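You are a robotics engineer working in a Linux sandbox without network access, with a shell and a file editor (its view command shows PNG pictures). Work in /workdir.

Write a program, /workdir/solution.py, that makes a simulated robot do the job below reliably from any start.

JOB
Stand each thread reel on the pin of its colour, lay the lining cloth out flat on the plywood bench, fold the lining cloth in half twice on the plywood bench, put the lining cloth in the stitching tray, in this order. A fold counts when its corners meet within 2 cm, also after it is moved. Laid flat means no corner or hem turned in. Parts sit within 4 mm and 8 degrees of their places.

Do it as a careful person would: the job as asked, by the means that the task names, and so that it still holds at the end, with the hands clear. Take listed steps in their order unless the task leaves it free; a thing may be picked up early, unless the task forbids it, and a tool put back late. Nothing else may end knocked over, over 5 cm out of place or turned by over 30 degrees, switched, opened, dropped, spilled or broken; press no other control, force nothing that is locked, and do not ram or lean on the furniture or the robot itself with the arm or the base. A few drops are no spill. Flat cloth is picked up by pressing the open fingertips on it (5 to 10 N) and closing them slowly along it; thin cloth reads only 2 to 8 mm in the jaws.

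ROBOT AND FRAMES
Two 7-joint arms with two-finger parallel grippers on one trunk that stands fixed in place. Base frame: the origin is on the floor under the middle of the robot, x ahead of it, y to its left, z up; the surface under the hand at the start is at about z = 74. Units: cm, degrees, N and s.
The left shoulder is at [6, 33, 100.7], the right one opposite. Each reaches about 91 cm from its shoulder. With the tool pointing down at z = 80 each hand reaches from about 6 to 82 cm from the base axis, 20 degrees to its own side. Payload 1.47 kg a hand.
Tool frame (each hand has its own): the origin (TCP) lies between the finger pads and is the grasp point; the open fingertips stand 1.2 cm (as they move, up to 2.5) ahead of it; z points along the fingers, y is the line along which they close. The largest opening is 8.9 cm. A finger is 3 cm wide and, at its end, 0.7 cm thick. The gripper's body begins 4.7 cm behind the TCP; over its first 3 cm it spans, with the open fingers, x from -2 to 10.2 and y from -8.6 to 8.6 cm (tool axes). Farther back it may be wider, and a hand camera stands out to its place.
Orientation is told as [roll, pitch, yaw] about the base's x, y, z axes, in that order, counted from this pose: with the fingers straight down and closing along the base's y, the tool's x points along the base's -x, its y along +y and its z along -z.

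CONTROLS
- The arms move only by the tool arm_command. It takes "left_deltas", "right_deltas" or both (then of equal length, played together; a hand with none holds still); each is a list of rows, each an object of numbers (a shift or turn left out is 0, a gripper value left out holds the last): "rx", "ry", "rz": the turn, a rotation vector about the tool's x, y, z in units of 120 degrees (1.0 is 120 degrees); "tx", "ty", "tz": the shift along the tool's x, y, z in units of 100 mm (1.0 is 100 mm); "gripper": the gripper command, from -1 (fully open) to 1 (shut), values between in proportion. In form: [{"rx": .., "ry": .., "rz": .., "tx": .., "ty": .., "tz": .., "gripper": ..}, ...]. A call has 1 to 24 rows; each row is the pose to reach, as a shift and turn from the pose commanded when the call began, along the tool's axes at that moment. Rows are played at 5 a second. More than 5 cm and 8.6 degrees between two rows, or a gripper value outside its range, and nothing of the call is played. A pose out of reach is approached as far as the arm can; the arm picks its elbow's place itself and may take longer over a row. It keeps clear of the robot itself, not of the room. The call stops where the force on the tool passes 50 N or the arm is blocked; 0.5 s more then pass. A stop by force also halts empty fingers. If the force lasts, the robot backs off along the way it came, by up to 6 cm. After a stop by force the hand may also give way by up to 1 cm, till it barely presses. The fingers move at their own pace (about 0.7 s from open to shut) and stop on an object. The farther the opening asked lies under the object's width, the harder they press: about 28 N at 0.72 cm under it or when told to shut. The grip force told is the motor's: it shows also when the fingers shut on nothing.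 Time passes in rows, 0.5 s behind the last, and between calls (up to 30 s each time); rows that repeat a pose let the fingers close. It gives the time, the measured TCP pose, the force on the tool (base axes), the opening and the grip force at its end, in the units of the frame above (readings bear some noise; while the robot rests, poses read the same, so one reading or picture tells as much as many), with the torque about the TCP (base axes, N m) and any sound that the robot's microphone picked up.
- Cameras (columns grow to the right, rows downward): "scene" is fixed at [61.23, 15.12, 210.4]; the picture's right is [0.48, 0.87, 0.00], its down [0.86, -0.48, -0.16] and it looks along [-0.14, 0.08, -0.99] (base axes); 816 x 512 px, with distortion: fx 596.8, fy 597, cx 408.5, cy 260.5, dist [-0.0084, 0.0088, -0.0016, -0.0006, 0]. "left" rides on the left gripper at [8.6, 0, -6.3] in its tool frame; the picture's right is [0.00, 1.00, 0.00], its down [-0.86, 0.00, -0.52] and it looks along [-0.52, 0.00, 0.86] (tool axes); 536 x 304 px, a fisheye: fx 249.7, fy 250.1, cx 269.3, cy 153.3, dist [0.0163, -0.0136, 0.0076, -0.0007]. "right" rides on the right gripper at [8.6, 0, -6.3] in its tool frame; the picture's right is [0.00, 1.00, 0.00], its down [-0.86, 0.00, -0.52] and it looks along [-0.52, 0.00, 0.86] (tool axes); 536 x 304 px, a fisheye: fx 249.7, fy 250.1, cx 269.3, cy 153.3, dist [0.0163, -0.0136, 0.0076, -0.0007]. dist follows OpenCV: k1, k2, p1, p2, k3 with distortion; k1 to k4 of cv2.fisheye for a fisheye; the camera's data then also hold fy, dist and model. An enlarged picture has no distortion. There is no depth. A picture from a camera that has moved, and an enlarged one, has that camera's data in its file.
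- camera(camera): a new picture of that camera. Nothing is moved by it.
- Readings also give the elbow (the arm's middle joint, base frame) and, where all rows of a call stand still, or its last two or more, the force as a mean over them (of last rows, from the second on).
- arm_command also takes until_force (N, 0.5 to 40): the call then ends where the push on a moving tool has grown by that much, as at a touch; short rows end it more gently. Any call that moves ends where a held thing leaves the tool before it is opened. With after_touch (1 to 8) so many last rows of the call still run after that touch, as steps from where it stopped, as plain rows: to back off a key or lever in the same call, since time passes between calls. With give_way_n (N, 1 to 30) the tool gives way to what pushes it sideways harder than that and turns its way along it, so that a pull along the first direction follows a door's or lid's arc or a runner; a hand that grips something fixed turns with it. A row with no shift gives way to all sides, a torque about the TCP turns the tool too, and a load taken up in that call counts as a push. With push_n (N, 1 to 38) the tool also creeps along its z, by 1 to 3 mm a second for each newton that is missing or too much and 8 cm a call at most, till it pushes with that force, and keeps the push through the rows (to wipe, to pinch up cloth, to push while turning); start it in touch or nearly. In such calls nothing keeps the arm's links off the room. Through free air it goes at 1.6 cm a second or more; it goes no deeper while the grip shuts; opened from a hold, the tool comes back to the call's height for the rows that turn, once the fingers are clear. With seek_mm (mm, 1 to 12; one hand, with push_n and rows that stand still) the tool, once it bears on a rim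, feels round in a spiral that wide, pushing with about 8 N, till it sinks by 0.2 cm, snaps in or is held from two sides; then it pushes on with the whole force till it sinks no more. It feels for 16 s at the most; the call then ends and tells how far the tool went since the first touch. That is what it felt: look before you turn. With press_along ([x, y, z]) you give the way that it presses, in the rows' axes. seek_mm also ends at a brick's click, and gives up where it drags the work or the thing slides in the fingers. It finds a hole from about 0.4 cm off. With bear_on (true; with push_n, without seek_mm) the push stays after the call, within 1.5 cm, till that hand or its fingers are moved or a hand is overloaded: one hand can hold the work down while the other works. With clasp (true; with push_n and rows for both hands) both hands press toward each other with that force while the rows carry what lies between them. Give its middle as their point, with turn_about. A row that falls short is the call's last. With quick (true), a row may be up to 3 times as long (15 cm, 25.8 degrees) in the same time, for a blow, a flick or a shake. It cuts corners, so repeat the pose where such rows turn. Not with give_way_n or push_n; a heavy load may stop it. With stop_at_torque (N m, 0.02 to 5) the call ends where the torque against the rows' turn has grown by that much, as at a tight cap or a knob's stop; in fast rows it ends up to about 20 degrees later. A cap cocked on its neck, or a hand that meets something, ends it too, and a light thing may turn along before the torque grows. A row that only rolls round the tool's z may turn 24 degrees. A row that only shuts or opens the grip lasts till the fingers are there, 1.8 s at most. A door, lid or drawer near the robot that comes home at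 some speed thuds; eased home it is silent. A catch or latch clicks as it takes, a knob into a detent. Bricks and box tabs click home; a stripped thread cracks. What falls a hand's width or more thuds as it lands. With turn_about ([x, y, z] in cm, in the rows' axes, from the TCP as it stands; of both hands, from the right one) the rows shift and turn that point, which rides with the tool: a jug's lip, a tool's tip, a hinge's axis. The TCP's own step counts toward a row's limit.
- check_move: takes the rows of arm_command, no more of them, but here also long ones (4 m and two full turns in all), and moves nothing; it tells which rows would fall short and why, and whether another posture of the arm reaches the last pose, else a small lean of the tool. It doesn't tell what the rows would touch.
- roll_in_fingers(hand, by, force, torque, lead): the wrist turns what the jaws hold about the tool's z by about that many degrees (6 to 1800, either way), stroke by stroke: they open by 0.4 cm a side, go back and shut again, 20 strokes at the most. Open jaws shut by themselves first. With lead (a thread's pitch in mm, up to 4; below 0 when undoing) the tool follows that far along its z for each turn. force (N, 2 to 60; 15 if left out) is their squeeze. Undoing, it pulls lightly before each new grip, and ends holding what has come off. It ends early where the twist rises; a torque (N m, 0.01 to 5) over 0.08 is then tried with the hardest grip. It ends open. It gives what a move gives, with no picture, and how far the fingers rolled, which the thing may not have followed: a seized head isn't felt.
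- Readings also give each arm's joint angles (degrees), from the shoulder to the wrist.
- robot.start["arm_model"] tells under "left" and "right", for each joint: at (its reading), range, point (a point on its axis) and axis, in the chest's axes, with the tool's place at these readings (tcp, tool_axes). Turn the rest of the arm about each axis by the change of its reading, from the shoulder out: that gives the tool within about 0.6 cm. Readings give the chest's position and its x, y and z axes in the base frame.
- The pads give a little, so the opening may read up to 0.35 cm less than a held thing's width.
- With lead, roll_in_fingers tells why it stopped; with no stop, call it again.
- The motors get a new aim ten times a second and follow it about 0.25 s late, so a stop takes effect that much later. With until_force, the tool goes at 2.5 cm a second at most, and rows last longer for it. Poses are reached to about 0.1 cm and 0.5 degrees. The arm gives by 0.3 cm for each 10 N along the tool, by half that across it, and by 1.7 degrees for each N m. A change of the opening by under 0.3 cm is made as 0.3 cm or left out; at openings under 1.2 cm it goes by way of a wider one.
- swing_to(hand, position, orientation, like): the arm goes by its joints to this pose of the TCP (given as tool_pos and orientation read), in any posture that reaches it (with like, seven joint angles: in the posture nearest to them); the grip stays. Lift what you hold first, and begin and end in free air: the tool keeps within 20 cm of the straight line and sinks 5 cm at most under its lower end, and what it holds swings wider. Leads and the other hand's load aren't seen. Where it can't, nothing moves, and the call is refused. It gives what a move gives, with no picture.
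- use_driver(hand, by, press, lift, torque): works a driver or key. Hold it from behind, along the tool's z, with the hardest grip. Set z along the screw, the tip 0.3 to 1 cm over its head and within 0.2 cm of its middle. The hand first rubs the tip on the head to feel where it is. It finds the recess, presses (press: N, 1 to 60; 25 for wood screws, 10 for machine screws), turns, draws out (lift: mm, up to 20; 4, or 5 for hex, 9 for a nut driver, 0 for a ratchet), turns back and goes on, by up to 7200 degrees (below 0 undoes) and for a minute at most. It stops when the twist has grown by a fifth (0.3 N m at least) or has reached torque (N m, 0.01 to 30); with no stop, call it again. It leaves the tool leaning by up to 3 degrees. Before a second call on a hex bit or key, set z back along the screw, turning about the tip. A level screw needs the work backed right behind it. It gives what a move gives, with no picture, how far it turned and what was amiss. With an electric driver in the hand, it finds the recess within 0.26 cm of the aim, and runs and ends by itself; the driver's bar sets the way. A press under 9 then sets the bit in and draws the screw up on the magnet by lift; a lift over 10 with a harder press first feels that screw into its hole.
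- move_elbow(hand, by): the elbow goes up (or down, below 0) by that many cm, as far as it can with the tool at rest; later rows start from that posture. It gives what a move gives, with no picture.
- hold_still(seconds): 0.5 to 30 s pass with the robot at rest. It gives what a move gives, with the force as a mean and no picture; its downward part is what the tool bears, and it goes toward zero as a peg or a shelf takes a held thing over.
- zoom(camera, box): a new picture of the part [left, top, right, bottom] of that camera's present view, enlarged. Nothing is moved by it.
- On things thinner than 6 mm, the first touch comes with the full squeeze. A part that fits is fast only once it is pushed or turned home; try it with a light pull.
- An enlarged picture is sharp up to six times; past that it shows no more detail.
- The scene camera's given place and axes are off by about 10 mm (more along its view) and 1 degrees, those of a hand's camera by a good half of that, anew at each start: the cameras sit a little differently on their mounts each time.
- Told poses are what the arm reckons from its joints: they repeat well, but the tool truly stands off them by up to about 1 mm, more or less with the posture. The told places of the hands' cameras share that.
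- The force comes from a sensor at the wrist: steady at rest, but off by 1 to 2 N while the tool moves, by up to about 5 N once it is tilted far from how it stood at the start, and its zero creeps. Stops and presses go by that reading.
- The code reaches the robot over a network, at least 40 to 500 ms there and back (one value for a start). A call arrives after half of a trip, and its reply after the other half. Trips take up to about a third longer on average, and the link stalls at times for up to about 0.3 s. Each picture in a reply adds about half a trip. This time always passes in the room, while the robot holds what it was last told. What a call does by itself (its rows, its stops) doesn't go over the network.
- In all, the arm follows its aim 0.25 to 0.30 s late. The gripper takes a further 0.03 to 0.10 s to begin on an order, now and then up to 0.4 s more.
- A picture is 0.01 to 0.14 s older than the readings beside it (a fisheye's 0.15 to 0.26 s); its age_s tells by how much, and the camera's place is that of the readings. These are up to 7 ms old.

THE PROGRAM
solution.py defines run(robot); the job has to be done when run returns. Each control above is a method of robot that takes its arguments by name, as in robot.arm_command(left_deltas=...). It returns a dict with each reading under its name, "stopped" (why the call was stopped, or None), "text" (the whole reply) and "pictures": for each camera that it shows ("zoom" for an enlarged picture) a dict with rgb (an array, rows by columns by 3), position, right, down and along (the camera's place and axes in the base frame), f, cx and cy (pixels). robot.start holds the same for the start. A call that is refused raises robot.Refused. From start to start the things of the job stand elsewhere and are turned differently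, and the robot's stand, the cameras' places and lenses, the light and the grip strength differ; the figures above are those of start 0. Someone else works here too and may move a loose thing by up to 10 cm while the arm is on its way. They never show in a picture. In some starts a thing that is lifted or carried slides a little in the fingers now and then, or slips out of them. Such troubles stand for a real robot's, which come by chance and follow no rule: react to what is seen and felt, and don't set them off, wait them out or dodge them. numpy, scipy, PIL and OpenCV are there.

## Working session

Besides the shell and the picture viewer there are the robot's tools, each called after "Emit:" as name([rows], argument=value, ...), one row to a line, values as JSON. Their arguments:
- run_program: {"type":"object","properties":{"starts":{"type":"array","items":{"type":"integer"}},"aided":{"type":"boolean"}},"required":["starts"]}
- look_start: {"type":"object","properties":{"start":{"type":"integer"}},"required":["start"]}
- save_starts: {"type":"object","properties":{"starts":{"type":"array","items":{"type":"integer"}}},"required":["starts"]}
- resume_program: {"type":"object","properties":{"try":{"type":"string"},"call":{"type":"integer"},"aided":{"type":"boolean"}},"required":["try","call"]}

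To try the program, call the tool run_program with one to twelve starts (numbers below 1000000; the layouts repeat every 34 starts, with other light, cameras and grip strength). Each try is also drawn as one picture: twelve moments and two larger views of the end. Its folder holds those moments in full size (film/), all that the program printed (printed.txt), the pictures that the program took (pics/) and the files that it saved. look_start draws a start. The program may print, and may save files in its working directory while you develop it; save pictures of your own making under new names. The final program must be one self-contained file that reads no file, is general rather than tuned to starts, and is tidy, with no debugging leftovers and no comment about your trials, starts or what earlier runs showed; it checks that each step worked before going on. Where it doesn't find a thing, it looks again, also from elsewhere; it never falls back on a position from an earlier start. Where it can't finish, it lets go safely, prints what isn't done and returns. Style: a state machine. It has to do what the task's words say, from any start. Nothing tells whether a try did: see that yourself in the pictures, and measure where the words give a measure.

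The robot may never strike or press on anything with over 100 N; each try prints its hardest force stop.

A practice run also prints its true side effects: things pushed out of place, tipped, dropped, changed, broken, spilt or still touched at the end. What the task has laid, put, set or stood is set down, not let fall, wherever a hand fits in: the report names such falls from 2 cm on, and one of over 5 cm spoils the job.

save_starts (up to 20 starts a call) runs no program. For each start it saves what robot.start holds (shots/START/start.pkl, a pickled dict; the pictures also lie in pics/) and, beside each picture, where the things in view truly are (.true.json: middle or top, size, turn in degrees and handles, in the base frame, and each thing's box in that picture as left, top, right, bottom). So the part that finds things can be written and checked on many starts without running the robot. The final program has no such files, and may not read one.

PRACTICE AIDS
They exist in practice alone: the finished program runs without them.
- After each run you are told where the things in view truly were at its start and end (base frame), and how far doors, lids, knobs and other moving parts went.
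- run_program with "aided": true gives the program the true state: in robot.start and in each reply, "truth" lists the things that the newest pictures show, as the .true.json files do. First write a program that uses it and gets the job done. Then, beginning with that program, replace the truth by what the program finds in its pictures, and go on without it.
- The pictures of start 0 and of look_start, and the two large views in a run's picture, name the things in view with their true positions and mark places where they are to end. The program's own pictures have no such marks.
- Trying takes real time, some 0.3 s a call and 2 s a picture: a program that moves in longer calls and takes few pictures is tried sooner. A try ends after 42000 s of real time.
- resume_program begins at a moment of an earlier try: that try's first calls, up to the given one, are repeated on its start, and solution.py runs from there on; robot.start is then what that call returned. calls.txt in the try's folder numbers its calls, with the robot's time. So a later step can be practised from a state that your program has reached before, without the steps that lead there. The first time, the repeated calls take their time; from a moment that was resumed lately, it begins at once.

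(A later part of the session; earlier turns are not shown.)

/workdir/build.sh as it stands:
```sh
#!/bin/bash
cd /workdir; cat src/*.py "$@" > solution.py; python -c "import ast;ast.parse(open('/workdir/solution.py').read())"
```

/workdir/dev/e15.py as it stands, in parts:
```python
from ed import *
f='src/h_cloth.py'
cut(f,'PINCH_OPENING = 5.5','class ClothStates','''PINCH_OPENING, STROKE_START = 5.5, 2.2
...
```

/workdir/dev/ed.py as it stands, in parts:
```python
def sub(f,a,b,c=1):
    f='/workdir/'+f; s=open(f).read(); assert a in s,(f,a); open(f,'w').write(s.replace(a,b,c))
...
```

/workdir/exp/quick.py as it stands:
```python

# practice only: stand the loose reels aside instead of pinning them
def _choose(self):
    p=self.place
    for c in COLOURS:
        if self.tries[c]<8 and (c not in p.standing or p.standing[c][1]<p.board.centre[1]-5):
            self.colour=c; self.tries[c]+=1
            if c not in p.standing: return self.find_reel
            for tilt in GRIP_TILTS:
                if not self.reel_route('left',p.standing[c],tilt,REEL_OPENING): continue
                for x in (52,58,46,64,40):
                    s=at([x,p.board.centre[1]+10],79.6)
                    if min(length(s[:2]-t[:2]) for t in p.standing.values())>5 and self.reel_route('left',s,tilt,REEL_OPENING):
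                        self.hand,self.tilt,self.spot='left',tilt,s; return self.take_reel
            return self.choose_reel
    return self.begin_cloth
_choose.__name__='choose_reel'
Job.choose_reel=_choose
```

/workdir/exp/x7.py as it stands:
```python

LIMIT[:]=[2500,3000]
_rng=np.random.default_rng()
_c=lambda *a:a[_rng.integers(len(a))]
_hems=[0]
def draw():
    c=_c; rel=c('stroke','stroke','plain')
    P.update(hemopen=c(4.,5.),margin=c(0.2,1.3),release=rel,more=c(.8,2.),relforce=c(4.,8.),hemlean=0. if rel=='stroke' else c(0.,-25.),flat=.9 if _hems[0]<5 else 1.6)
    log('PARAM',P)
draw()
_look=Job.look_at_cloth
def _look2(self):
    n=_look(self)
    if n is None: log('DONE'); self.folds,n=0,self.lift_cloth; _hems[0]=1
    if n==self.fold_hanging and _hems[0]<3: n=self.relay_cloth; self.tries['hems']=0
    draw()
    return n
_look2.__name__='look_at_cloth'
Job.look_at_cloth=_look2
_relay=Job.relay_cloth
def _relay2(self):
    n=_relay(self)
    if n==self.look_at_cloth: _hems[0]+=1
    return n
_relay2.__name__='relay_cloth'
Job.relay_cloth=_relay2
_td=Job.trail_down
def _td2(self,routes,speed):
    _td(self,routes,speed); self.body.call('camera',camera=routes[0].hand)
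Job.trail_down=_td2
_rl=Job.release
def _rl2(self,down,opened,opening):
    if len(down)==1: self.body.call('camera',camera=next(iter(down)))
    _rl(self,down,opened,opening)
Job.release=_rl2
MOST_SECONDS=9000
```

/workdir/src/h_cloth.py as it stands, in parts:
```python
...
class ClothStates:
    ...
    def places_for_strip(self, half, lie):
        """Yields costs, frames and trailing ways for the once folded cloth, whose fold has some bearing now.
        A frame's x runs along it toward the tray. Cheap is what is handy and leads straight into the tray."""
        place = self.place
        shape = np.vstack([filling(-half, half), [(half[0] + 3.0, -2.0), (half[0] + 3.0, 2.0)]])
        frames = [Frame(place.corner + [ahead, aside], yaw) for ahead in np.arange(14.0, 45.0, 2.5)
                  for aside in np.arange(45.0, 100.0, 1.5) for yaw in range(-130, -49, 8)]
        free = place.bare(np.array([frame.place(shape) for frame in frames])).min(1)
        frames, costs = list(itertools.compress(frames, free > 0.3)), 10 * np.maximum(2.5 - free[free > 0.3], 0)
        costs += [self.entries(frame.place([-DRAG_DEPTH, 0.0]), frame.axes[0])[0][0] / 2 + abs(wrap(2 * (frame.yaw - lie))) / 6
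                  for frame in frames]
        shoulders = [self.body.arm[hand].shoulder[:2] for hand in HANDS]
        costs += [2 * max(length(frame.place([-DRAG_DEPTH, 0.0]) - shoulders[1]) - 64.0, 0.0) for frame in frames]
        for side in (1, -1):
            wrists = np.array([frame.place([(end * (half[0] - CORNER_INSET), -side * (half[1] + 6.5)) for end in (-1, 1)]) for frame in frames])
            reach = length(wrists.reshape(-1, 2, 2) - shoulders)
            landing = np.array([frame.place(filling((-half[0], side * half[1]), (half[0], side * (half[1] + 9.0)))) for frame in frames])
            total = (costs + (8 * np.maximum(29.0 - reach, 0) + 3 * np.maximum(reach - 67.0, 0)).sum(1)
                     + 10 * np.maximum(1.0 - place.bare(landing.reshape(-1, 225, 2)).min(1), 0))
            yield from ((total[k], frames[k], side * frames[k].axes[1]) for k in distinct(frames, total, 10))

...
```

```bash
cd /workdir; cat src/f_world.py; cat dev/dry7.py; cat dev/ed.py
```

```text
# ---------------------------------------------------------------- the workplace

HAND_CAMERA, HAND_CAMERA_AIM = np.array([8.6, 0.0, -6.3]), unit([-0.42, 0.0, 0.91])
TRAVEL_Z = 91.0


class Workplace:
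    """What is known of the bench and the things on it, and the ways to look at them."""

    def __init__(self, body):
        self.body = body
        pictures = body.robot.start["pictures"]
        self.cameras = {name: Camera(name, pictures[name]) for name in ("scene", *HANDS)}
        self.first_views = [self.view(name, pictures[name]) for name in self.cameras]
        self.corner = find_bench(self.first_views)
        self.doubt = 2.0
        self.tray = self.board = None
        self.standing, self.seated, self.heap = {}, set(), []
        self.parkings = {}

    @property
    def bounds(self):
        return self.corner, self.corner + [BENCH_DEPTH, BENCH_WIDTH]

    def pin(self, colour):
        return self.tray.place(PINS[COLOURS.index(colour)])

    def seat(self, colour):
        """Where the top of a reel is on its pin."""
        return at(self.pin(colour), SEATED_TOP_Z)

    def reel_tops(self, but=None):
        tops = {**self.standing, **{colour: self.seat(colour) for colour in self.seated}}
        return [top for colour, top in tops.items() if colour != but]

    def ground(self, xy):
        """The height of what a reel stands on at a place."""
        if (np.abs(self.tray.local(xy)) < TRAY_HALF).all():
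            return DISC_Z if self.tray.local(xy)[1] > PIN_ROW - 3.4 else TRAY_FLOOR_Z
        on_board = self.board and (np.abs(self.board.local(xy)) < BOARD_HALF).all()
        return BENCH_Z + BOARD_THICKNESS if on_board else BENCH_Z

    def furniture(self):
        """The walls along the bench's left and far edges, the shelf on struts over its far right
        corner, the robot's own stand and all that is behind it."""
        (_, right), (far, left) = self.bounds
        return [block((50.0, left + 50.3), (200.0, 50.0), rounding=self.doubt),
                block((far + 50.0, 0.0), (50.0, 200.0), rounding=self.doubt),
                block((far, right), (28.5, 35.0), 130.0, 113.5, rounding=self.doubt),
                *[block((far, right + aside), (out, 1.0), 130.0, low, rounding=self.doubt)
                  for aside in (3.2, 31.7) for out, low in ((8.0, 103.0), (15.0, 107.0), (22.0, 110.5))],
                block((4.0, 0.0), (11.5, 48.0), BENCH_Z + 1.0),
                block((-5.0, 0.0), rounding=3.0),
                block((-67.0, 0.0), (50.0, 200.0))]

    def blocks(self, but=None):
        """All that the hands must keep off, but for one reel."""
        blocks = self.furniture() + self.heap
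        blocks += [block(top, top=top[2], rounding=REEL_RADIUS) for top in self.reel_tops(but)]
        blocks += [block(pin, top=PIN_TOP_Z, rounding=0.3) for pin in self.tray.place(PINS)] + self.board_blocks()
        x, y = np.subtract(TRAY_HALF, 0.5)
        for middle, half in (((x, 0), (0, y)), ((-x, 0), (0, y)), ((0, -y), (x, 0)), ((0, y), (x, 0))):
            blocks.append(block(self.tray.place(middle), half, TRAY_RIM_Z, yaw=self.tray.yaw, rounding=0.5))
        return blocks + [block(self.pin("white"), (x, 3.4), DISC_Z, yaw=self.tray.yaw)]

    def board_blocks(self):
        board = self.board
        return [block(board.centre, BOARD_HALF, BENCH_Z + BOARD_THICKNESS, yaw=board.yaw)] if board else []

    def bare(self, points):
        """How far points of the bench are from its front edge, the tray and the board."""
        blocks = [block(self.tray.centre, TRAY_HALF, yaw=self.tray.yaw, rounding=0.5), *self.board_blocks()]
        return np.minimum(gaps(at(points, BENCH_Z / 2), blocks), points[..., 0] - self.corner[0])

    def in_tray(self, points):
        return (np.abs(self.tray.local(points) - TRAY_BAY) < np.add(TRAY_BAY_HALF, 0.5)).all()

    def overall(self, height=86.0):
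        """The furniture, and a layer over the whole bench that covers whatever may be on it."""
        return self.furniture() + [block(np.mean(self.bounds, 0), (BENCH_DEPTH / 2, BENCH_WIDTH / 2), height)]

    def go(self, route):
        self.body.travel(route, self.overall())

    def view(self, name, picture):
        body = self.body
        arms = [body.arm[h].balls(body.joints(h)[None], body.opening(h)) for h in HANDS]
        return View(self.cameras[name], picture, [ball for middles, radii in arms for ball in zip(middles[0], radii)])

    def look(self, name):
        return self.view(name, self.body.call("camera", camera=name)["pictures"][name])

    def look_closer(self, points):
        """An enlarged picture of the scene that covers some points."""
        whole = self.first_views[0]
        pixels = whole.pixels(points, anywhere=True).reshape(-1, 2)
        low = np.clip(pixels.min(0), 0, whole.size - 60)
        box = [int(v) for v in (*low, *np.clip(pixels.max(0), low + 60, whole.size))]
        return self.view("scene", self.body.call("zoom", camera="scene", box=box)["pictures"]["zoom"])

    def nearer_hand(self, point):
        return min(HANDS, key=lambda hand: length(point[:2] - self.body.arm[hand].shoulder[:2]))

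    def look_at(self, hand, target, turn=0.0, tilt=25.0, distance=28.0):
        """Points a hand's camera at a target, as nearly from the asked side as the arm can."""
        outward = self.body.arm[hand].outward(target)
        options = []
        for t, lean, far in itertools.product(range(-100, 101, 20), (0, 12, 25, 40, 55), (0, 5, 12)):
            pose = Pose.tilted(target, outward + t, lean)
            pose = pose.shifted(-pose.axes @ (HAND_CAMERA + (distance + far) * HAND_CAMERA_AIM))
            behind = max(0.0, self.corner[0] - pose.pos[0])
            options.append((abs(t - turn) + abs(lean - tilt) + 4 * far + 10 * behind, [pose]))
        self.go(self.body.best_route(hand, options, MAX_OPENING, self.overall()))
        return self.look(hand)

    def parking(self, hand):
        """A place on a hand's own side, out of the other's way and the scene camera's view."""
        if (hand, self.doubt) not in self.parkings:
            arm, options = self.body.arm[hand], []
            for facing, reach, z in itertools.product(range(-20, 61, 10), (25, 30, 36), (95, 101)):
                pos = at(arm.shoulder[:2] + reach * way(SIDE[hand] * facing), z)
                options.append((2 * abs(reach - 30) - z / 3 - facing, [Pose.tilted(pos, SIDE[hand] * (facing - 15))]))
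            lane = Grid(self.corner + [2.0, 20.0], self.corner + [50.0, 97.0], 1.5).points(BENCH_Z)

            def price(route):
                middles, radii = arm.balls(route.postures, PINCH_OPENING)
                view = View(self.cameras["scene"], self.first_views[0].picture, zip(middles[0], radii))
                return route.price + 3 * view.hidden(lane).sum()

            routes = self.body.routes(hand, options, MAX_OPENING, self.overall())
            self.parkings[hand, self.doubt] = min(routes, key=lambda route: (route.room < 0, price(route)))
        return self.parkings[hand, self.doubt]

    def park(self, hand):
        route = self.parking(hand)
        if length(self.body.pose(hand).pos - route.keys[0].pos) > 1.0:
            self.go(route)

    def loose_tops(self, view, reach=200.0):
        """The reel tops over the bench in a view but for those at the pins, which a pin on a pale disc may feign."""
        low, high = np.clip(view.position[:2] + [[-reach], [reach]], *self.bounds)
        pins = self.tray.place(PINS)
        return [(top, colour) for top, colour in find_reel_tops(view, low - 1.0, high + 1.0)
                if length(pins - view.slid(top, DISC_Z)[:2]).min() > DISC_RADIUS
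                and length(pins - view.slid(top, SEATED_TOP_Z)[:2]).min() > REEL_RADIUS]

    def calibrate(self, views):
        """Adjusts the cameras and the places of tray and reels till all their lines of sight meet."""
        tops = [(view, top, colour) for view in views for top, colour in self.loose_tops(view)]
        named = [(top, colour) for view, top, colour in tops if colour and length(top - view.position) < 70.0]
        reels = {colour: np.median([top for top, c in named if c == colour], 0) for _, colour in named}
        sightings = []
        for view in views:
            tray = find_tray(view, self.tray.centre - 30.0, self.tray.centre + 30.0)
            seen = {COLOURS.index(colour): disc for colour, disc in (find_discs(view, tray) if tray else {}).items()}
            for k, guess in enumerate(reels.values(), len(PINS)):
                near = min((top for v, top, _ in tops if v is view), key=lambda t: length(t - guess), default=guess + 9)
                if length(near - guess) < (4.5 if view.camera.name == "scene" else 3.0):
                    seen[k] = near
            if seen:
                sightings.append((view, list(seen), view.pixels(list(seen.values()), anywhere=True)))
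        doubts = np.concatenate([camera.doubt for camera in self.cameras.values()])

        def misses(unknowns, heights, height_doubt, tolerance):
            errors, tray, places = np.split(unknowns, [len(doubts), len(doubts) + 3])
            for camera, error in zip(self.cameras.values(), errors.reshape(3, -1)):
                camera.error = error
            self.tray, self.standing = Frame(tray[:2], tray[2]), dict(zip(reels, places.reshape(-1, 3)))
            marks = np.vstack([at(self.tray.place(PINS), DISC_Z), places.reshape(-1, 3)])
            off = np.vstack([view.pixels(marks[seen], anywhere=True) - pixels for view, seen, pixels in sightings]) / 0.5
            off /= np.sqrt(1 + length(off) / tolerance + (length(off) / (3 * tolerance)) ** 2)[:, None]
            return np.concatenate([errors / doubts, (places[2::3] - heights) / height_doubt, off.ravel()])

        unknowns = np.concatenate([0 * doubts, self.tray.centre, [self.tray.yaw], *reels.values()])
        for height_doubt, tolerance in ((0.5, 20.0), (0.03, 3.0)):
            heights = np.array([self.ground(self.standing.get(c, reels[c])) + REEL_HEIGHT for c in reels])
            unknowns = least_squares(misses, unknowns, args=(heights, height_doubt, tolerance), max_nfev=10).x
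            misses(unknowns, heights, height_doubt, tolerance)
            self.board = find_board([v for v in views if v.camera.name != "right"], *self.bounds, self.tray)
        self.corner, self.doubt = find_bench(self.first_views + views[-1:]), 0.0

    def fit_tray(self, middles):
        """Moves the tray so that its pins are under the middles of their colours."""
        if middles:
            own = np.array([PINS[COLOURS.index(colour)] for colour in middles])
            seen = np.array(list(middles.values()))[:, :2]
            yaw = bearing((own[:, 0] - own[:, 0].mean()) @ seen) if len(middles) > 2 else self.tray.yaw
            self.tray = Frame(seen.mean(0) - Frame(np.zeros(2), yaw).place(own.mean(0)), yaw)

    def note_tray(self, view):
        """Brings the tray's place up to date. Returns the free discs and the seated tops that show."""
        def marks(tray):
            tops = find_seated(view, tray)
            discs = {c: middle for c, middle in find_discs(view, tray).items() if c not in self.seated | set(tops)}
            return len(discs) + len(tops), tray, discs, tops

        found = marks(self.tray)
        if found[0] < 3:
            middle = self.pin("white")
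            rough = find_tray(view, middle - 28.0, middle + 28.0, self.seated, self.tray.yaw + np.arange(-60, 61, 2))
            found = max(found, marks(rough or self.tray), key=lambda option: option[0])
        _, self.tray, discs, tops = found
        self.fit_tray({**discs, **tops})
        return discs, tops

    def note_reels(self, view):
        """Brings the places of the standing reels in a hand's view up to date. Returns their colours."""
        seen = set()
        for top, colour in self.loose_tops(view, 26.0):
            z = self.ground(top) + REEL_HEIGHT
            if gaps(at(top, BENCH_Z), self.heap) > 2.0 or top[2] < z + 0.7:
                top = view.slid(top, z)
            lost = set(COLOURS) - self.seated - set(self.standing)
            known = [c for c, old in self.standing.items() if length((top - old)[:2]) < 2.4]
            if known and colour not in lost:
                colour = known[0]
            elif len(lost) == 1 and not colour:
                colour, = lost
            if colour and colour not in self.seated | seen:
                self.standing = {c: old for c, old in self.standing.items() if c not in known} | {colour: top}
                seen.add(colour)
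        return seen

    def note_heap(self, view):
        """Covers the cloth with blocks that grow higher toward its middle."""
        grid = Grid(*self.bounds, 0.5)
        inside = ndimage.distance_transform_edt(largest_patch(cloth_share(view.tones_at(grid.points(76.0))) > 0.5))
        cells = np.argwhere(inside[::7, ::7] > 1) * 7
        self.heap = [block(grid.place(cell), top=min(83.0, 77.5 + 0.6 * inside[tuple(cell)]), rounding=2.0)
                     for cell in cells]

    def cloth_outline(self):
        for hand in HANDS:
            self.park(hand)
        grid = Grid(self.bounds[0] - 4.0, self.bounds[1], 0.5)
        points = grid.points(BENCH_Z)
        scene = self.look("scene")
        self.note_tray(scene)
        points = points[largest_patch(cloth_share(scene.tones_at(points)) > 0.5)]
        if not len(points):
            raise Setback("the lining cloth is not to be seen")
        view = self.look_closer(points[::5, None] + at(4.0 * spokes(8), 0.0))
        return Outline(view, points.min(0) - 4.0, points.max(0) + 4.0, self.ground(points.mean(0)) + CLOTH_THICKNESS)
"""the whole cloth stage on the kinematic mock"""
from why import *
def rect(c,yaw,w,d): return G['Frame'](np.array(c),yaw).place([(0,-w/2),(d,-w/2),(d,w/2),(0,w/2)])
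if __name__=='__main__':
  for n in map(int,sys.argv[1:]):
    m,j,p,C=dry_job(n,.3); C=C[:,:2]; out=[n]; t0=time.process_time(); stretchy(j); T=[0]
    def lap(): t=time.process_time(); d=t-max(T[0],t0); T[0]=t; return f'({d:.0f}s)'
    seen=[]; td=j.trail_down; j.trail_down=lambda r,s:(seen.append(r),td(r,s))
    tk=j.take; taken=[]; j.take=lambda r:(taken.append(r),tk(r))[1]
    def tr(): r=seen[-1]; return f'dir{bearing(r[0].keys[-3].tips-r[0].keys[-7].tips):.0f} run{length((r[0].keys[-3].tips-r[0].keys[-7].tips)[:2]):.0f} l{[round(length(x.keys[-3].lean)) for x in r]}'
    try:
        f=j.places_to_lay(37.1)[0]; g=j.places_to_lay(43)[0]; out.append(f'lane {f.centre.round()}/{f.yaw} free {p.bare(f.place(G["filling"]((0,-18.5),(43,18.5)))).min():.1f},{p.bare(g.place(G["filling"]((0,-21.5),(37,21.5)))).min():.1f}')
        if os.environ.get('LIFT','1')=='1':
            j.cloth=outline(blunt(C,(0,1,2,3))); park(p); j.lift_cloth(); j.lay_cloth(); out.append('lay '+tr()+lap())
            for ks in ((2,3),(0,1))[:int(os.environ.get('HEMS',2))]:
                j.cloth=outline(blunt(C,ks)); park(p); j.tries['hems']=0; r=j.relay_cloth(); out.append(('near ','far ')[ks[0]==0]+(tr() if r==j.look_at_cloth else 'NO')+lap())
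        j.cloth=outline(C); park(p)
        if j.fold_hanging()!=j.look_at_cloth: raise G['Setback']('NOFOLD1')
        R=seen[-1]; out.append('f1 '+tr()+lap())
        a,b=[r.keys[-3].tips[:2] for r in R]; half=length(a-b)/2+2; back=unit((R[0].keys[-7].tips-R[0].keys[-3].tips)[:2]); hang=R[0].keys[2].tips[2]-76.5
        S=Frame((a+b)/2,bearing(back)).place([(-2.5,-half),(hang,-half),(hang,half),(-2.5,half)]); out[-1]+=f' at{S.mean(0).round()}'
        j.cloth=outline(S); park(p)
        if j.fold_over()!=j.look_at_cloth: raise G['Setback']('NOFOLD2')
        r=taken[-1][0]; out.append(f'f2 {r.hand[0]} l{length(r.keys[1].lean):.0f}'+lap())
        K=Frame(S.mean(0),bearing(-j.crease)).place([(0,-10.75),(half,-10.75),(half,10.75),(0,10.75)])
        j.cloth=outline(K); park(p)
        if j.drag_to_tray()!=j.look_at_cloth: raise G['Setback']('NODRAG')
        r=taken[-1][0]; out.append(f'drag {r.hand[0]} l{length(r.keys[1].lean):.0f} turn{j.entries(r.note[0].spot,j.crease)[0][0]:.0f} top{max(k.tips[2] for k in r.keys[2:-1]):.0f} sw{r.keys[-1].heading-r.keys[0].heading:.0f}'+lap())
    except G['Setback'] as e: out.append(repr(e))
    print(*out,sep=' | ',flush=True)
def sub(f,a,b,c=1):
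    f='/workdir/'+f; s=open(f).read(); assert a in s,(f,a); open(f,'w').write(s.replace(a,b,c))
def cut(f,a,b,new):
    f='/workdir/'+f; s=open(f).read(); i=s.index(a); j=s.index(b,i) if b else len(s); open(f,'w').write(s[:i]+new+s[j:])
```

```bash
cd /workdir/dev; python - <<'E'
from ed import *
sub('src/h_cloth.py','8 * np.maximum(29.0 - reach, 0)','8 * np.maximum(31.5 - reach, 0)')
E
cd ..; ./build.sh exp/dbg.py; cd dev; (LIFT=0 timeout 250 python dry7.py 31 32 7 2>&1 | cut -c1-400) & (LIFT=0 timeout 250 python dry7.py 3 8 10 13 2>&1 | cut -c1-400); wait; cat mkres.py; cat ../exp/res.py | cut -c1-200 | tail -30
```

```text
3 | lane [34. 11.]/8 free 2.4,-0.7 | f1 dir8 run29 l[20, 20](3s) at[44. 13.] | f2 l l1(1s) | drag r l2 turn34 top88 sw14(0s)
8 | lane [28. 10.]/0 free 1.7,-0.6 | f1 dir0 run29 l[20, 20](3s) at[46. 11.] | f2 l l1(0s) | drag r l2 turn76 top84 sw55(0s)
10 | lane [28. 13.]/0 free 4.2,2.2 | f1 dir0 run29 l[20, 20](2s) at[42. 10.] | f2 l l1(0s) | drag l l2 turn19 top84 sw19(0s)
13 | lane [30. 16.]/0 free 5.0,2.4 | f1 dir0 run29 l[20, 20](2s) at[46. 15.] | f2 l l1(0s) | drag l l2 turn11 top84 sw6(0s)
31 | lane [30.  4.]/0 free 3.6,1.4 | f1 dir0 run29 l[20, 26](5s) at[54.  3.] | f2 l l1(2s) | drag r l2 turn13 top84 sw13(0s)
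32 | lane [30. 28.]/4 free 1.8,-1.2 | f1 dir148 run29 l[21, 20](5s) at[69. 32.] | f2 l l7(0s) | drag l l7 turn81 top89 sw39(0s)
7 | lane [31.  6.]/-4 free 3.4,0.4 | f1 dir172 run29 l[20, 21](3s) at[52.  6.] | f2 l l1(1s) | drag l l2 turn2 top84 sw2(0s)
"""mkres.py run:call ... -> exp/res.py with the calibrations of those moments"""
import sys,json
M={}
for a in sys.argv[1:]:
    run,n=a.split(':'); D='/workdir/runs/'+run.replace('_','_start')
    J={j['n']:j for j in map(json.loads,open(D+'/joints.jsonl'))}
    t=[float(l.split()[1]) for l in open(D+'/calls.txt') if l.split()[0]==n][0]
    M[a]=dict(json.load(open(D+'/calib.json')),t=t-1)
open('/workdir/exp/res.py','w').write('\nMOMENTS='+repr(M)+'''
class _Proxy:
    def __init__(s,r,start): s._r,s.start=r,start
    def __getattr__(s,k): return getattr(s._r,k)
def resumed(robot):
    st=dict(robot.start); st.update(robot.hold_still(seconds=.5)); pics={}
    for c in('left','right','scene'):
        r=robot.camera(camera=c); pics[c]=r['pictures'][c]
    st['pictures']=pics; st['truth']=r.get('truth',[])
    name=min(MOMENTS,key=lambda k:abs(MOMENTS[k]['t']+2-st['time_s'])); M=MOMENTS[name]; log('MOMENT',name,st['time_s'])
    global find_bench,_t0
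    _t0=_time.time()
    fb=find_bench; find_bench=lambda v:np.array(M['corner'])
    j=Job(_Proxy(robot,st)); p=j.place; find_bench=fb
    for c,(e,w) in M['cams'].items(): p.cameras[c].error=np.array(e); p.cameras[c].wood=np.array(w,np.float32)
    p.doubt=0.; p.tray=Frame(np.array(M['tray'][:2]),M['tray'][2]); p.board=M['board'] and Frame(np.array(M['board'][:2]),M['board'][2])
    for t in truth(j.body,'stitching tray'):
        if 'centre' in t and length(np.array(t['centre'][:2])-p.tray.centre)>1.5: log('TRAY MOVED',t)
    for c,t in zip(COLOURS,truth(j.body,'thread reel')):
        if t['centre'][2]>78.5: p.seated=set(COLOURS)
        else: p.standing[c]=np.array(t['centre'])+[0,0,2.8]
    _json.dump({k:v for k,v in M.items() if k!='t'},open('calib.json','w'))
    j.begin_cloth(); _cloth[0]=1
    return name,j
def CT(j): return np.array(cloth_truth(j.body)['own_corners'])
def run(robot):
    try: experiment(*resumed(robot))
    except _Watchdog: print('WATCHDOG')
    except Exception: log('CRASH',_tb.format_exc()); print(_tb.format_exc()[-600:])
''')

MOMENTS={'016_8:125': {'cams': {'scene': [[-0.2796653536281678, -0.02658687127817979, -0.6764875397878453, 0.1894450585404217, -1.0290486880307765, 0.48000257081216346, -0.2563107991632571], [4.949528
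class _Proxy:
    def __init__(s,r,start): s._r,s.start=r,start
    def __getattr__(s,k): return getattr(s._r,k)
def resumed(robot):
    st=dict(robot.start); st.update(robot.hold_still(seconds=.5)); pics={}
    for c in('left','right','scene'):
        r=robot.camera(camera=c); pics[c]=r['pictures'][c]
    st['pictures']=pics; st['truth']=r.get('truth',[])
    name=min(MOMENTS,key=lambda k:abs(MOMENTS[k]['t']+2-st['time_s'])); M=MOMENTS[name]; log('MOMENT',name,st['time_s'])
    global find_bench,_t0
    _t0=_time.time()
    fb=find_bench; find_bench=lambda v:np.array(M['corner'])
    j=Job(_Proxy(robot,st)); p=j.place; find_bench=fb
    for c,(e,w) in M['cams'].items(): p.cameras[c].error=np.array(e); p.cameras[c].wood=np.array(w,np.float32)
    p.doubt=0.; p.tray=Frame(np.array(M['tray'][:2]),M['tray'][2]); p.board=M['board'] and Frame(np.array(M['board'][:2]),M['board'][2])
    for t in truth(j.body,'stitching tray'):
        if 'centre' in t and length(np.array(t['centre'][:2])-p.tray.centre)>1.5: log('TRAY MOVED',t)
    for c,t in zip(COLOURS,truth(j.body,'thread reel')):
        if t['centre'][2]>78.5: p.seated=set(COLOURS)
        else: p.standing[c]=np.array(t['centre'])+[0,0,2.8]
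    _json.dump({k:v for k,v in M.items() if k!='t'},open('calib.json','w'))
    j.begin_cloth(); _cloth[0]=1
    return name,j
def CT(j): return np.array(cloth_truth(j.body)['own_corners'])
def run(robot):
    try: experiment(*resumed(robot))
    except _Watchdog: print('WATCHDOG')
    except Exception: log('CRASH',_tb.format_exc()); print(_tb.format_exc()[-600:])
```

```bash
cd /workdir; ./build.sh exp/dbg.py exp/quick.py exp/x7.py
```

```text
(no output)
```

Emit:
run_program(starts=[37,42,44,47,50,54,60,63,65,66,46,68], aided=true)

```text
start 37: the program ran to its end; ended at 716 s after 272 calls; force stops 0; side effects: lining is still touched; picture: runs/032_start37/film.png
truly, at the start (base frame, cm): stitching tray middle [56.2, -29.0, 76.7], turned 22.0 degrees; thread reel middle [29.5, 23.7, 76.8], turned 135.0 degrees; thread reel middle [64.6, 22.4, 76.8], turned -96.0 degrees; thread reel middle [39.1, 39.3, 77.7], turned -90.0 degrees; thread reel middle [45.3, 39.3, 77.7], turned -90.0 degrees; thread reel middle [36.3, 47.6, 76.8], turned -124.0 degrees; lining cloth middle [44.7, 10.7, 76.1], its own corners [[48.8, 16.4, 74.1], [55.4, 6.2, 74.1], [41.4, 0.8, 74.4], [31.6, 22.2, 74.1]], 30% lying open; plywood bench top [59.5, 0.7, 74.0], turned -90.0 degrees; stitching tray top [57.5, -32.2, 74.5], turned 22.0 degrees; reel board middle [39.1, 39.3, 74.4], turned -90.0 degrees
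truly, at the end (base frame, cm): stitching tray middle [56.2, -29.0, 76.7], turned 22.0 degrees; thread reel middle [57.9, 49.5, 76.8], turned 40.0 degrees; thread reel middle [52.0, 49.5, 76.8], turned -65.0 degrees; thread reel middle [39.1, 39.4, 77.7], turned -90.0 degrees; thread reel middle [45.3, 39.4, 77.7], turned -90.0 degrees; thread reel middle [36.3, 47.6, 76.8], turned -124.0 degrees; lining cloth middle [61.4, 14.6, 74.4], its own corners [[46.3, -7.5, 74.1], [39.8, 28.4, 76.3], [69.6, 34.7, 74.2], [74.5, -0.9, 74.2]], 76% lying open; plywood bench top [59.5, 0.7, 74.0], turned -90.0 degrees; stitching tray top [57.5, -32.2, 74.5], turned 22.0 degrees; reel board middle [39.1, 39.4, 74.4], turned -90.0 degrees
WATCHDOG

start 42: the program ran to its end; ended at 810 s after 319 calls; force stops 0; side effects: lining is still touched; picture: runs/032_start42/film.png
truly, at the start (base frame, cm): stitching tray middle [59.8, -32.6, 76.7], turned -125.0 degrees; thread reel middle [41.4, 47.6, 76.8], turned -71.0 degrees; thread reel middle [68.2, 15.0, 76.8], turned 15.0 degrees; thread reel middle [42.5, 35.6, 77.7], turned -91.0 degrees; thread reel middle [48.7, 35.5, 77.7], turned -91.0 degrees; thread reel middle [40.8, 23.7, 76.8], turned -116.0 degrees; lining cloth middle [51.1, 9.0, 76.2], its own corners [[56.4, 12.8, 74.1], [58.7, 4.1, 77.6], [45.3, -1.8, 74.1], [41.4, 20.6, 74.1]], 25% lying open; plywood bench top [64.5, -4.3, 74.0], turned -90.0 degrees; stitching tray top [56.9, -30.6, 74.5], turned -125.0 degrees; reel board middle [42.5, 35.6, 74.4], turned -91.0 degrees
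truly, at the end (base frame, cm): stitching tray middle [59.8, -32.6, 76.7], turned -125.0 degrees; thread reel middle [41.4, 47.6, 76.8], turned -71.0 degrees; thread reel middle [64.2, 45.5, 76.8], turned 23.0 degrees; thread reel middle [42.5, 35.6, 77.7], turned -91.0 degrees; thread reel middle [48.7, 35.5, 77.7], turned -91.0 degrees; thread reel middle [58.0, 45.4, 76.8], turned -56.0 degrees; lining cloth middle [46.2, 9.9, 74.6], its own corners [[63.9, 28.9, 77.5], [64.9, -7.0, 76.4], [25.4, -8.9, 74.3], [24.4, 28.3, 74.0]], 93% lying open; plywood bench top [64.5, -4.3, 74.0], turned -90.0 degrees; stitching tray top [56.9, -30.6, 74.5], turned -125.0 degrees; reel board middle [42.5, 35.6, 74.4], turned -91.0 degrees
WATCHDOG

start 44: the program ran to its end; ended at 683 s after 291 calls; force stops 0; side effects: lining is still touched; picture: runs/032_start44/film.png
truly, at the start (base frame, cm): stitching tray middle [53.4, -29.0, 76.7], turned -71.0 degrees; thread reel middle [32.7, 40.7, 77.7], turned -40.0 degrees; thread reel middle [65.8, 20.0, 76.8], turned 164.0 degrees; thread reel middle [40.7, 43.2, 77.7], turned -100.0 degrees; thread reel middle [46.8, 42.1, 77.7], turned -100.0 degrees; thread reel middle [50.6, 25.6, 76.8], turned -79.0 degrees; lining cloth middle [45.4, 6.6, 76.1], its own corners [[51.4, 12.8, 74.1], [56.0, 2.3, 74.1], [42.2, -4.9, 74.1], [33.3, 17.3, 74.1]], 28% lying open; plywood bench top [59.5, 0.7, 74.0], turned -90.0 degrees; stitching tray top [50.1, -30.1, 74.5], turned -71.0 degrees; reel board middle [40.7, 43.2, 74.4], turned -100.0 degrees
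truly, at the end (base frame, cm): stitching tray middle [53.4, -29.0, 76.7], turned -71.0 degrees; thread reel middle [32.7, 40.7, 77.7], turned -40.0 degrees; thread reel middle [46.0, 53.5, 76.8], turned -156.0 degrees; thread reel middle [40.7, 43.2, 77.7], turned -100.0 degrees; thread reel middle [51.9, 53.4, 76.8], turned -44.0 degrees; lining cloth middle [52.6, 6.9, 75.5], its own corners [[62.4, 31.6, 78.4], [62.4, -3.4, 75.9], [46.4, -3.5, 74.1], [26.8, 13.6, 74.1]], 67% lying open; plywood bench top [59.5, 0.7, 74.0], turned -90.0 degrees; reel board middle [40.7, 43.2, 74.4], turned -100.0 degrees
WATCHDOG

start 47: the program ran to its end; ended at 772 s after 309 calls; force stops 0; side effects: lining is still touched; picture: runs/032_start47/film.png
truly, at the start (base frame, cm): stitching tray middle [56.1, -23.8, 76.7], turned -84.0 degrees; thread reel middle [45.4, 55.4, 76.8], turned -98.0 degrees; thread reel middle [53.4, 29.1, 76.8], turned -127.0 degrees; thread reel middle [46.7, 44.2, 77.7], turned -91.0 degrees; thread reel middle [52.9, 44.1, 77.7], turned -91.0 degrees; thread reel middle [33.0, 28.0, 76.8], turned 43.0 degrees; lining cloth middle [50.4, 11.6, 76.1], its own corners [[56.4, 17.8, 74.1], [61.0, 7.3, 74.1], [47.2, 0.1, 74.1], [38.3, 22.3, 74.1]], 28% lying open; plywood bench top [64.5, 5.7, 74.0], turned -90.0 degrees; stitching tray top [52.7, -24.1, 74.5], turned -84.0 degrees
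truly, at the end (base frame, cm): stitching tray middle [56.1, -23.8, 76.7], turned -84.0 degrees; thread reel middle [45.4, 55.4, 76.8], turned -98.0 degrees; thread reel middle [58.2, 54.6, 76.8], turned -100.0 degrees; thread reel middle [46.7, 44.2, 77.7], turned -91.0 degrees; thread reel middle [52.9, 44.1, 77.7], turned -91.0 degrees; thread reel middle [51.9, 54.5, 76.8], turned 79.0 degrees; lining cloth middle [47.2, 17.2, 74.6], its own corners [[64.4, -1.2, 77.7], [64.5, 33.2, 79.8], [26.6, 36.3, 74.8], [26.4, -0.2, 75.9]], 90% lying open; plywood bench top [64.5, 5.7, 74.0], turned -90.0 degrees; stitching tray top [52.7, -24.1, 74.5], turned -84.0 degrees; reel board middle [46.7, 44.2, 74.4], turned -91.0 degrees
WATCHDOG

start 50: the program ran to its end; ended at 708 s after 291 calls; force stops 0; side effects: lining is still touched; picture: runs/032_start50/film.png
truly, at the start (base frame, cm): stitching tray middle [60.2, -31.7, 76.7], turned 52.0 degrees; thread reel middle [30.5, 18.9, 76.8], turned 131.0 degrees; thread reel middle [52.1, 28.1, 76.8], turned -127.0 degrees; thread reel middle [45.3, 37.1, 77.7], turned -93.0 degrees; thread reel middle [51.5, 36.8, 77.7], turned -93.0 degrees; thread reel middle [56.7, 16.7, 76.8], turned 38.0 degrees; lining cloth middle [45.2, 1.7, 76.5], its own corners [[49.3, 5.8, 74.1], [55.1, -4.2, 74.1], [38.0, -8.0, 74.1], [39.7, 13.0, 74.1]], 26% lying open; plywood bench top [64.5, -4.3, 74.0], turned -90.0 degrees; stitching tray top [63.0, -33.8, 74.5], turned 52.0 degrees; reel board middle [45.3, 37.1, 74.4], turned -93.0 degrees
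truly, at the end (base frame, cm): stitching tray middle [60.2, -31.7, 76.7], turned 52.0 degrees; thread reel middle [46.2, 47.0, 76.8], turned -104.0 degrees; thread reel middle [51.9, 46.9, 76.8], turned 48.0 degrees; thread reel middle [45.3, 37.1, 77.7], turned -93.0 degrees; thread reel middle [51.5, 36.8, 77.7], turned -93.0 degrees; thread reel middle [58.0, 46.9, 76.8], turned 71.0 degrees; lining cloth middle [81.3, 10.5, 97.2], its own corners [[79.3, -8.2, 77.4], [80.6, 27.7, 75.7], [81.6, 30.2, 112.4], [82.7, -6.4, 112.0]], 7% lying open; plywood bench top [64.5, -4.3, 74.0], turned -90.0 degrees; stitching tray top [63.0, -33.8, 74.5], turned 52.0 degrees
WATCHDOG

start 54: the program ran to its end; ended at 700 s after 292 calls; force stops 0; side effects: lining is still touched; picture: runs/032_start54/film.png
truly, at the start (base frame, cm): stitching tray middle [53.5, -31.5, 76.7], turned -107.0 degrees; thread reel middle [48.2, 25.4, 76.8], turned 66.0 degrees; thread reel middle [65.4, 40.9, 76.8], turned 28.0 degrees; thread reel middle [46.1, 39.0, 77.7], turned -103.0 degrees; thread reel middle [52.1, 37.6, 77.7], turned -103.0 degrees; thread reel middle [55.7, 26.3, 76.8], turned 60.0 degrees; lining cloth middle [50.4, 6.6, 76.1], its own corners [[56.4, 12.8, 74.1], [61.0, 2.3, 74.1], [47.2, -4.9, 74.1], [38.3, 17.3, 74.1]], 28% lying open; plywood bench top [64.5, 0.7, 74.0], turned -90.0 degrees; stitching tray top [50.1, -30.4, 74.5], turned -107.0 degrees; reel board middle [46.1, 39.0, 74.4], turned -103.0 degrees
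truly, at the end (base frame, cm): stitching tray middle [53.5, -31.5, 76.7], turned -107.0 degrees; thread reel middle [57.8, 49.4, 76.8], turned 90.0 degrees; thread reel middle [65.4, 40.9, 76.8], turned 28.0 degrees; thread reel middle [46.1, 39.0, 77.7], turned -103.0 degrees; thread reel middle [52.1, 37.6, 77.7], turned -103.0 degrees; thread reel middle [52.0, 49.5, 76.8], turned 111.0 degrees; lining cloth middle [52.6, 10.4, 108.0], its own corners [[49.1, 30.6, 91.0], [51.8, 24.6, 122.0], [50.5, -8.8, 122.0], [52.2, -6.0, 96.9]], 15% lying open; plywood bench top [64.5, 0.7, 74.0], turned -90.0 degrees; stitching tray top [50.1, -30.4, 74.5], turned -107.0 degrees
WATCHDOG

start 60: the program ran to its end; ended at 736 s after 275 calls; force stops 0; side effects: lining is still touched; picture: runs/032_start60/film.png
truly, at the start (base frame, cm): stitching tray middle [57.5, -25.7, 76.7], turned -38.0 degrees; thread reel middle [32.2, 38.8, 76.8], turned -60.0 degrees; thread reel middle [36.2, 30.4, 76.8], turned 110.0 degrees; thread reel middle [43.5, 45.7, 77.7], turned -104.0 degrees; thread reel middle [49.6, 44.2, 77.7], turned -104.0 degrees; thread reel middle [69.9, 27.4, 76.8], turned 164.0 degrees; lining cloth middle [50.4, 11.6, 76.1], its own corners [[56.4, 17.8, 74.1], [61.0, 7.3, 74.1], [47.2, 0.1, 74.1], [38.3, 22.3, 74.1]], 28% lying open; plywood bench top [64.5, 5.7, 74.0], turned -90.0 degrees; stitching tray top [55.3, -28.4, 74.5], turned -38.0 degrees
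truly, at the end (base frame, cm): stitching tray middle [57.5, -25.7, 76.7], turned -38.0 degrees; thread reel middle [45.9, 55.4, 76.8], turned -54.0 degrees; thread reel middle [58.1, 55.5, 76.8], turned 138.0 degrees; thread reel middle [43.5, 45.7, 77.7], turned -104.0 degrees; thread reel middle [49.6, 44.2, 77.7], turned -104.0 degrees; thread reel middle [51.9, 55.4, 76.8], turned -166.0 degrees; lining cloth middle [82.0, 21.4, 96.7], its own corners [[82.9, 42.1, 78.1], [81.7, 7.2, 75.3], [82.9, 0.8, 113.3], [81.3, 37.3, 113.9]], 13% lying open; plywood bench top [64.5, 5.7, 74.0], turned -90.0 degrees
WATCHDOG

start 63: the program ran to its end; ended at 797 s after 328 calls; force stops 0; side effects: lining is still touched; picture: runs/032_start63/film.png
truly, at the start (base frame, cm): stitching tray middle [54.1, -30.9, 76.7], turned -40.0 degrees; thread reel middle [24.7, 54.2, 76.8], turned -15.0 degrees; thread reel middle [35.0, 22.7, 76.8], turned -2.0 degrees; thread reel middle [40.7, 38.8, 77.7], turned -104.0 degrees; thread reel middle [46.7, 37.2, 77.7], turned -104.0 degrees; thread reel middle [48.6, 53.7, 76.8], turned 105.0 degrees; lining cloth middle [43.0, 4.6, 76.0], its own corners [[47.5, 11.3, 74.1], [55.6, 0.9, 74.8], [41.5, -7.4, 74.1], [28.6, 15.7, 74.1]], 33% lying open; plywood bench top [59.5, 0.7, 74.0], turned -90.0 degrees; stitching tray top [51.8, -33.6, 74.5], turned -40.0 degrees; reel board middle [40.7, 38.8, 74.4], turned -104.0 degrees
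truly, at the end (base frame, cm): stitching tray middle [54.1, -30.9, 76.7], turned -40.0 degrees; thread reel middle [24.7, 54.2, 76.8], turned -15.0 degrees; thread reel middle [51.9, 49.1, 76.8], turned 132.0 degrees; thread reel middle [40.7, 38.8, 77.7], turned -104.0 degrees; thread reel middle [46.7, 37.2, 77.7], turned -104.0 degrees; thread reel middle [48.6, 53.7, 76.8], turned 105.0 degrees; lining cloth middle [48.5, 10.2, 74.3], its own corners [[33.8, -5.8, 74.3], [35.1, 30.6, 74.1], [71.7, 25.9, 74.6], [63.3, -8.5, 74.1]], 83% lying open; plywood bench top [59.5, 0.7, 74.0], turned -90.0 degrees; stitching tray top [51.8, -33.6, 74.5], turned -40.0 degrees; reel board middle [40.7, 38.8, 74.4], turned -104.0 degrees
WATCHDOG

start 65: the program ran to its end; ended at 792 s after 311 calls; force stops 0; side effects: none; picture: runs/032_start65/film.png
truly, at the start (base frame, cm): stitching tray middle [55.9, -36.2, 76.7], turned 103.0 degrees; thread reel middle [44.3, 14.7, 76.8], turned -171.0 degrees; thread reel middle [51.2, 42.8, 76.8], turned 75.0 degrees; thread reel middle [43.3, 31.6, 77.7], turned -94.0 degrees; thread reel middle [49.5, 31.1, 77.7], turned -94.0 degrees; thread reel middle [56.7, 16.0, 76.8], turned -50.0 degrees; lining cloth middle [49.7, 0.9, 76.2], its own corners [[54.1, 6.2, 74.0], [60.5, -3.6, 74.1], [49.1, -9.6, 74.3], [39.0, 10.1, 74.1]], 28% lying open; plywood bench top [64.5, -9.3, 74.0], turned -90.0 degrees; stitching tray top [59.3, -35.4, 74.5], turned 103.0 degrees; reel board middle [43.3, 31.6, 74.4], turned -94.0 degrees
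truly, at the end (base frame, cm): stitching tray middle [55.9, -36.2, 76.7], turned 103.0 degrees; thread reel middle [63.9, 42.0, 76.8], turned -76.0 degrees; thread reel middle [51.2, 42.8, 76.8], turned 75.0 degrees; thread reel middle [43.3, 31.6, 77.7], turned -94.0 degrees; thread reel middle [49.5, 31.1, 77.7], turned -94.0 degrees; thread reel middle [58.0, 42.0, 76.8], turned 128.0 degrees; lining cloth middle [58.1, 4.8, 74.4], its own corners [[44.5, 7.7, 74.1], [73.1, 23.4, 74.1], [77.8, -9.5, 74.1], [42.6, -16.4, 74.2]], 74% lying open; plywood bench top [64.5, -9.3, 74.0], turned -90.0 degrees; stitching tray top [59.3, -35.4, 74.5], turned 103.0 degrees; reel board middle [43.3, 31.6, 74.4], turned -94.0 degrees
WATCHDOG

start 66: the program ran to its end; ended at 728 s after 269 calls; force stops 0; side effects: lining is still touched; picture: runs/032_start66/film.png
truly, at the start (base frame, cm): stitching tray middle [53.0, -10.6, 76.7], turned 7.0 degrees; thread reel middle [38.1, 61.0, 76.8], turned -121.0 degrees; thread reel middle [36.0, 69.9, 76.8], turned 132.0 degrees; thread reel middle [47.3, 54.0, 77.7], turned -86.0 degrees; thread reel middle [53.5, 54.4, 77.7], turned -86.0 degrees; thread reel middle [64.6, 64.7, 76.8], turned -42.0 degrees; lining cloth middle [45.6, 24.1, 76.3], its own corners [[49.5, 28.9, 74.1], [55.7, 19.3, 74.1], [38.7, 12.8, 74.1], [34.6, 36.5, 74.1]], 29% lying open; plywood bench top [64.5, 15.7, 74.0], turned -90.0 degrees; stitching tray top [53.5, -14.0, 74.5], turned 7.0 degrees; reel board middle [47.3, 54.0, 74.4], turned -86.0 degrees
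truly, at the end (base frame, cm): stitching tray middle [53.0, -10.6, 76.7], turned 7.0 degrees; thread reel middle [38.1, 61.0, 76.8], turned -121.0 degrees; thread reel middle [36.0, 69.9, 76.8], turned 132.0 degrees; thread reel middle [47.3, 54.0, 77.7], turned -86.0 degrees; thread reel middle [53.5, 54.4, 77.7], turned -86.0 degrees; thread reel middle [64.6, 64.7, 76.8], turned -42.0 degrees; lining cloth middle [46.7, 30.5, 74.6], its own corners [[65.8, 13.3, 77.7], [63.5, 46.2, 77.3], [24.0, 47.7, 74.2], [28.4, 13.2, 74.1]], 94% lying open; plywood bench top [64.5, 15.7, 74.0], turned -90.0 degrees; stitching tray top [53.5, -14.0, 74.5], turned 7.0 degrees; reel board middle [47.3, 54.0, 74.4], turned -86.0 degrees
WATCHDOG

start 46: the program ran to its end; ended at 770 s after 284 calls; force stops 0; side effects: lining is still touched; picture: runs/032_start46/film.png
truly, at the start (base frame, cm): stitching tray middle [72.5, -31.7, 76.7], turned 169.0 degrees; thread reel middle [52.7, 17.9, 76.8], turned 156.0 degrees; thread reel middle [46.8, 21.6, 76.8], turned 67.0 degrees; thread reel middle [42.5, 38.3, 77.7], turned -102.0 degrees; thread reel middle [48.5, 37.0, 77.7], turned -102.0 degrees; thread reel middle [36.3, 42.1, 77.7], turned -136.0 degrees; lining cloth middle [50.1, -1.8, 76.1], its own corners [[54.4, 3.2, 74.1], [59.9, -4.1, 77.0], [45.2, -12.0, 74.0], [39.7, 7.4, 74.1]], 28% lying open; plywood bench top [64.5, -4.3, 74.0], turned -90.0 degrees; stitching tray top [73.2, -28.3, 74.5], turned 169.0 degrees; reel board middle [42.5, 38.3, 74.4], turned -102.0 degrees
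truly, at the end (base frame, cm): stitching tray middle [73.2, -31.8, 76.7], turned 167.0 degrees; thread reel middle [46.0, 48.4, 76.8], turned -30.0 degrees; thread reel middle [52.1, 48.4, 76.8], turned -124.0 degrees; thread reel middle [42.5, 38.3, 77.7], turned -102.0 degrees; thread reel middle [48.5, 37.0, 77.7], turned -102.0 degrees; thread reel middle [36.3, 42.1, 77.7], turned -136.0 degrees; lining cloth middle [19.8, 9.4, 97.2], its own corners [[23.0, -10.1, 113.9], [19.7, 26.6, 111.2], [20.7, 29.2, 78.0], [22.5, -7.4, 75.2]], 11% lying open; plywood bench top [64.5, -4.3, 74.0], turned -90.0 degrees; stitching tray top [74.0, -28.4, 74.5], turned 167.0 degrees
WATCHDOG

start 68: the program ran to its end; ended at 649 s after 265 calls; force stops 0; side effects: lining is still touched; picture: runs/032_start68/film.png
truly, at the start (base frame, cm): stitching tray middle [53.3, 0.9, 76.7], turned -153.0 degrees; thread reel middle [54.4, 77.3, 76.8], turned -40.0 degrees; thread reel middle [28.7, 57.0, 76.8], turned -42.0 degrees; thread reel middle [39.7, 68.0, 77.7], turned -96.0 degrees; thread reel middle [45.8, 67.3, 77.7], turned -96.0 degrees; thread reel middle [29.0, 50.9, 76.8], turned 16.0 degrees; lining cloth middle [47.6, 37.5, 76.3], its own corners [[54.3, 44.1, 74.9], [58.1, 34.3, 74.6], [41.0, 28.3, 74.1], [37.5, 48.6, 74.1]], 26% lying open; plywood bench top [59.5, 30.7, 74.0], turned -90.0 degrees; stitching tray top [51.8, 4.0, 74.5], turned -153.0 degrees; reel board middle [39.7, 68.0, 74.4], turned -96.0 degrees
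truly, at the end (base frame, cm): stitching tray middle [53.3, 0.9, 76.7], turned -153.0 degrees; thread reel middle [54.4, 77.3, 76.8], turned -40.0 degrees; thread reel middle [40.3, 77.7, 76.8], turned -51.0 degrees; thread reel middle [39.7, 68.0, 77.7], turned -96.0 degrees; thread reel middle [45.8, 67.3, 77.7], turned -96.0 degrees; thread reel middle [46.1, 77.6, 76.8], turned 12.0 degrees; lining cloth middle [70.6, 38.0, 113.3], its own corners [[74.6, 27.9, 99.5], [71.3, 28.7, 102.5], [65.6, 62.6, 118.1], [68.0, 29.2, 112.3]], 16% lying open
WATCHDOG
```

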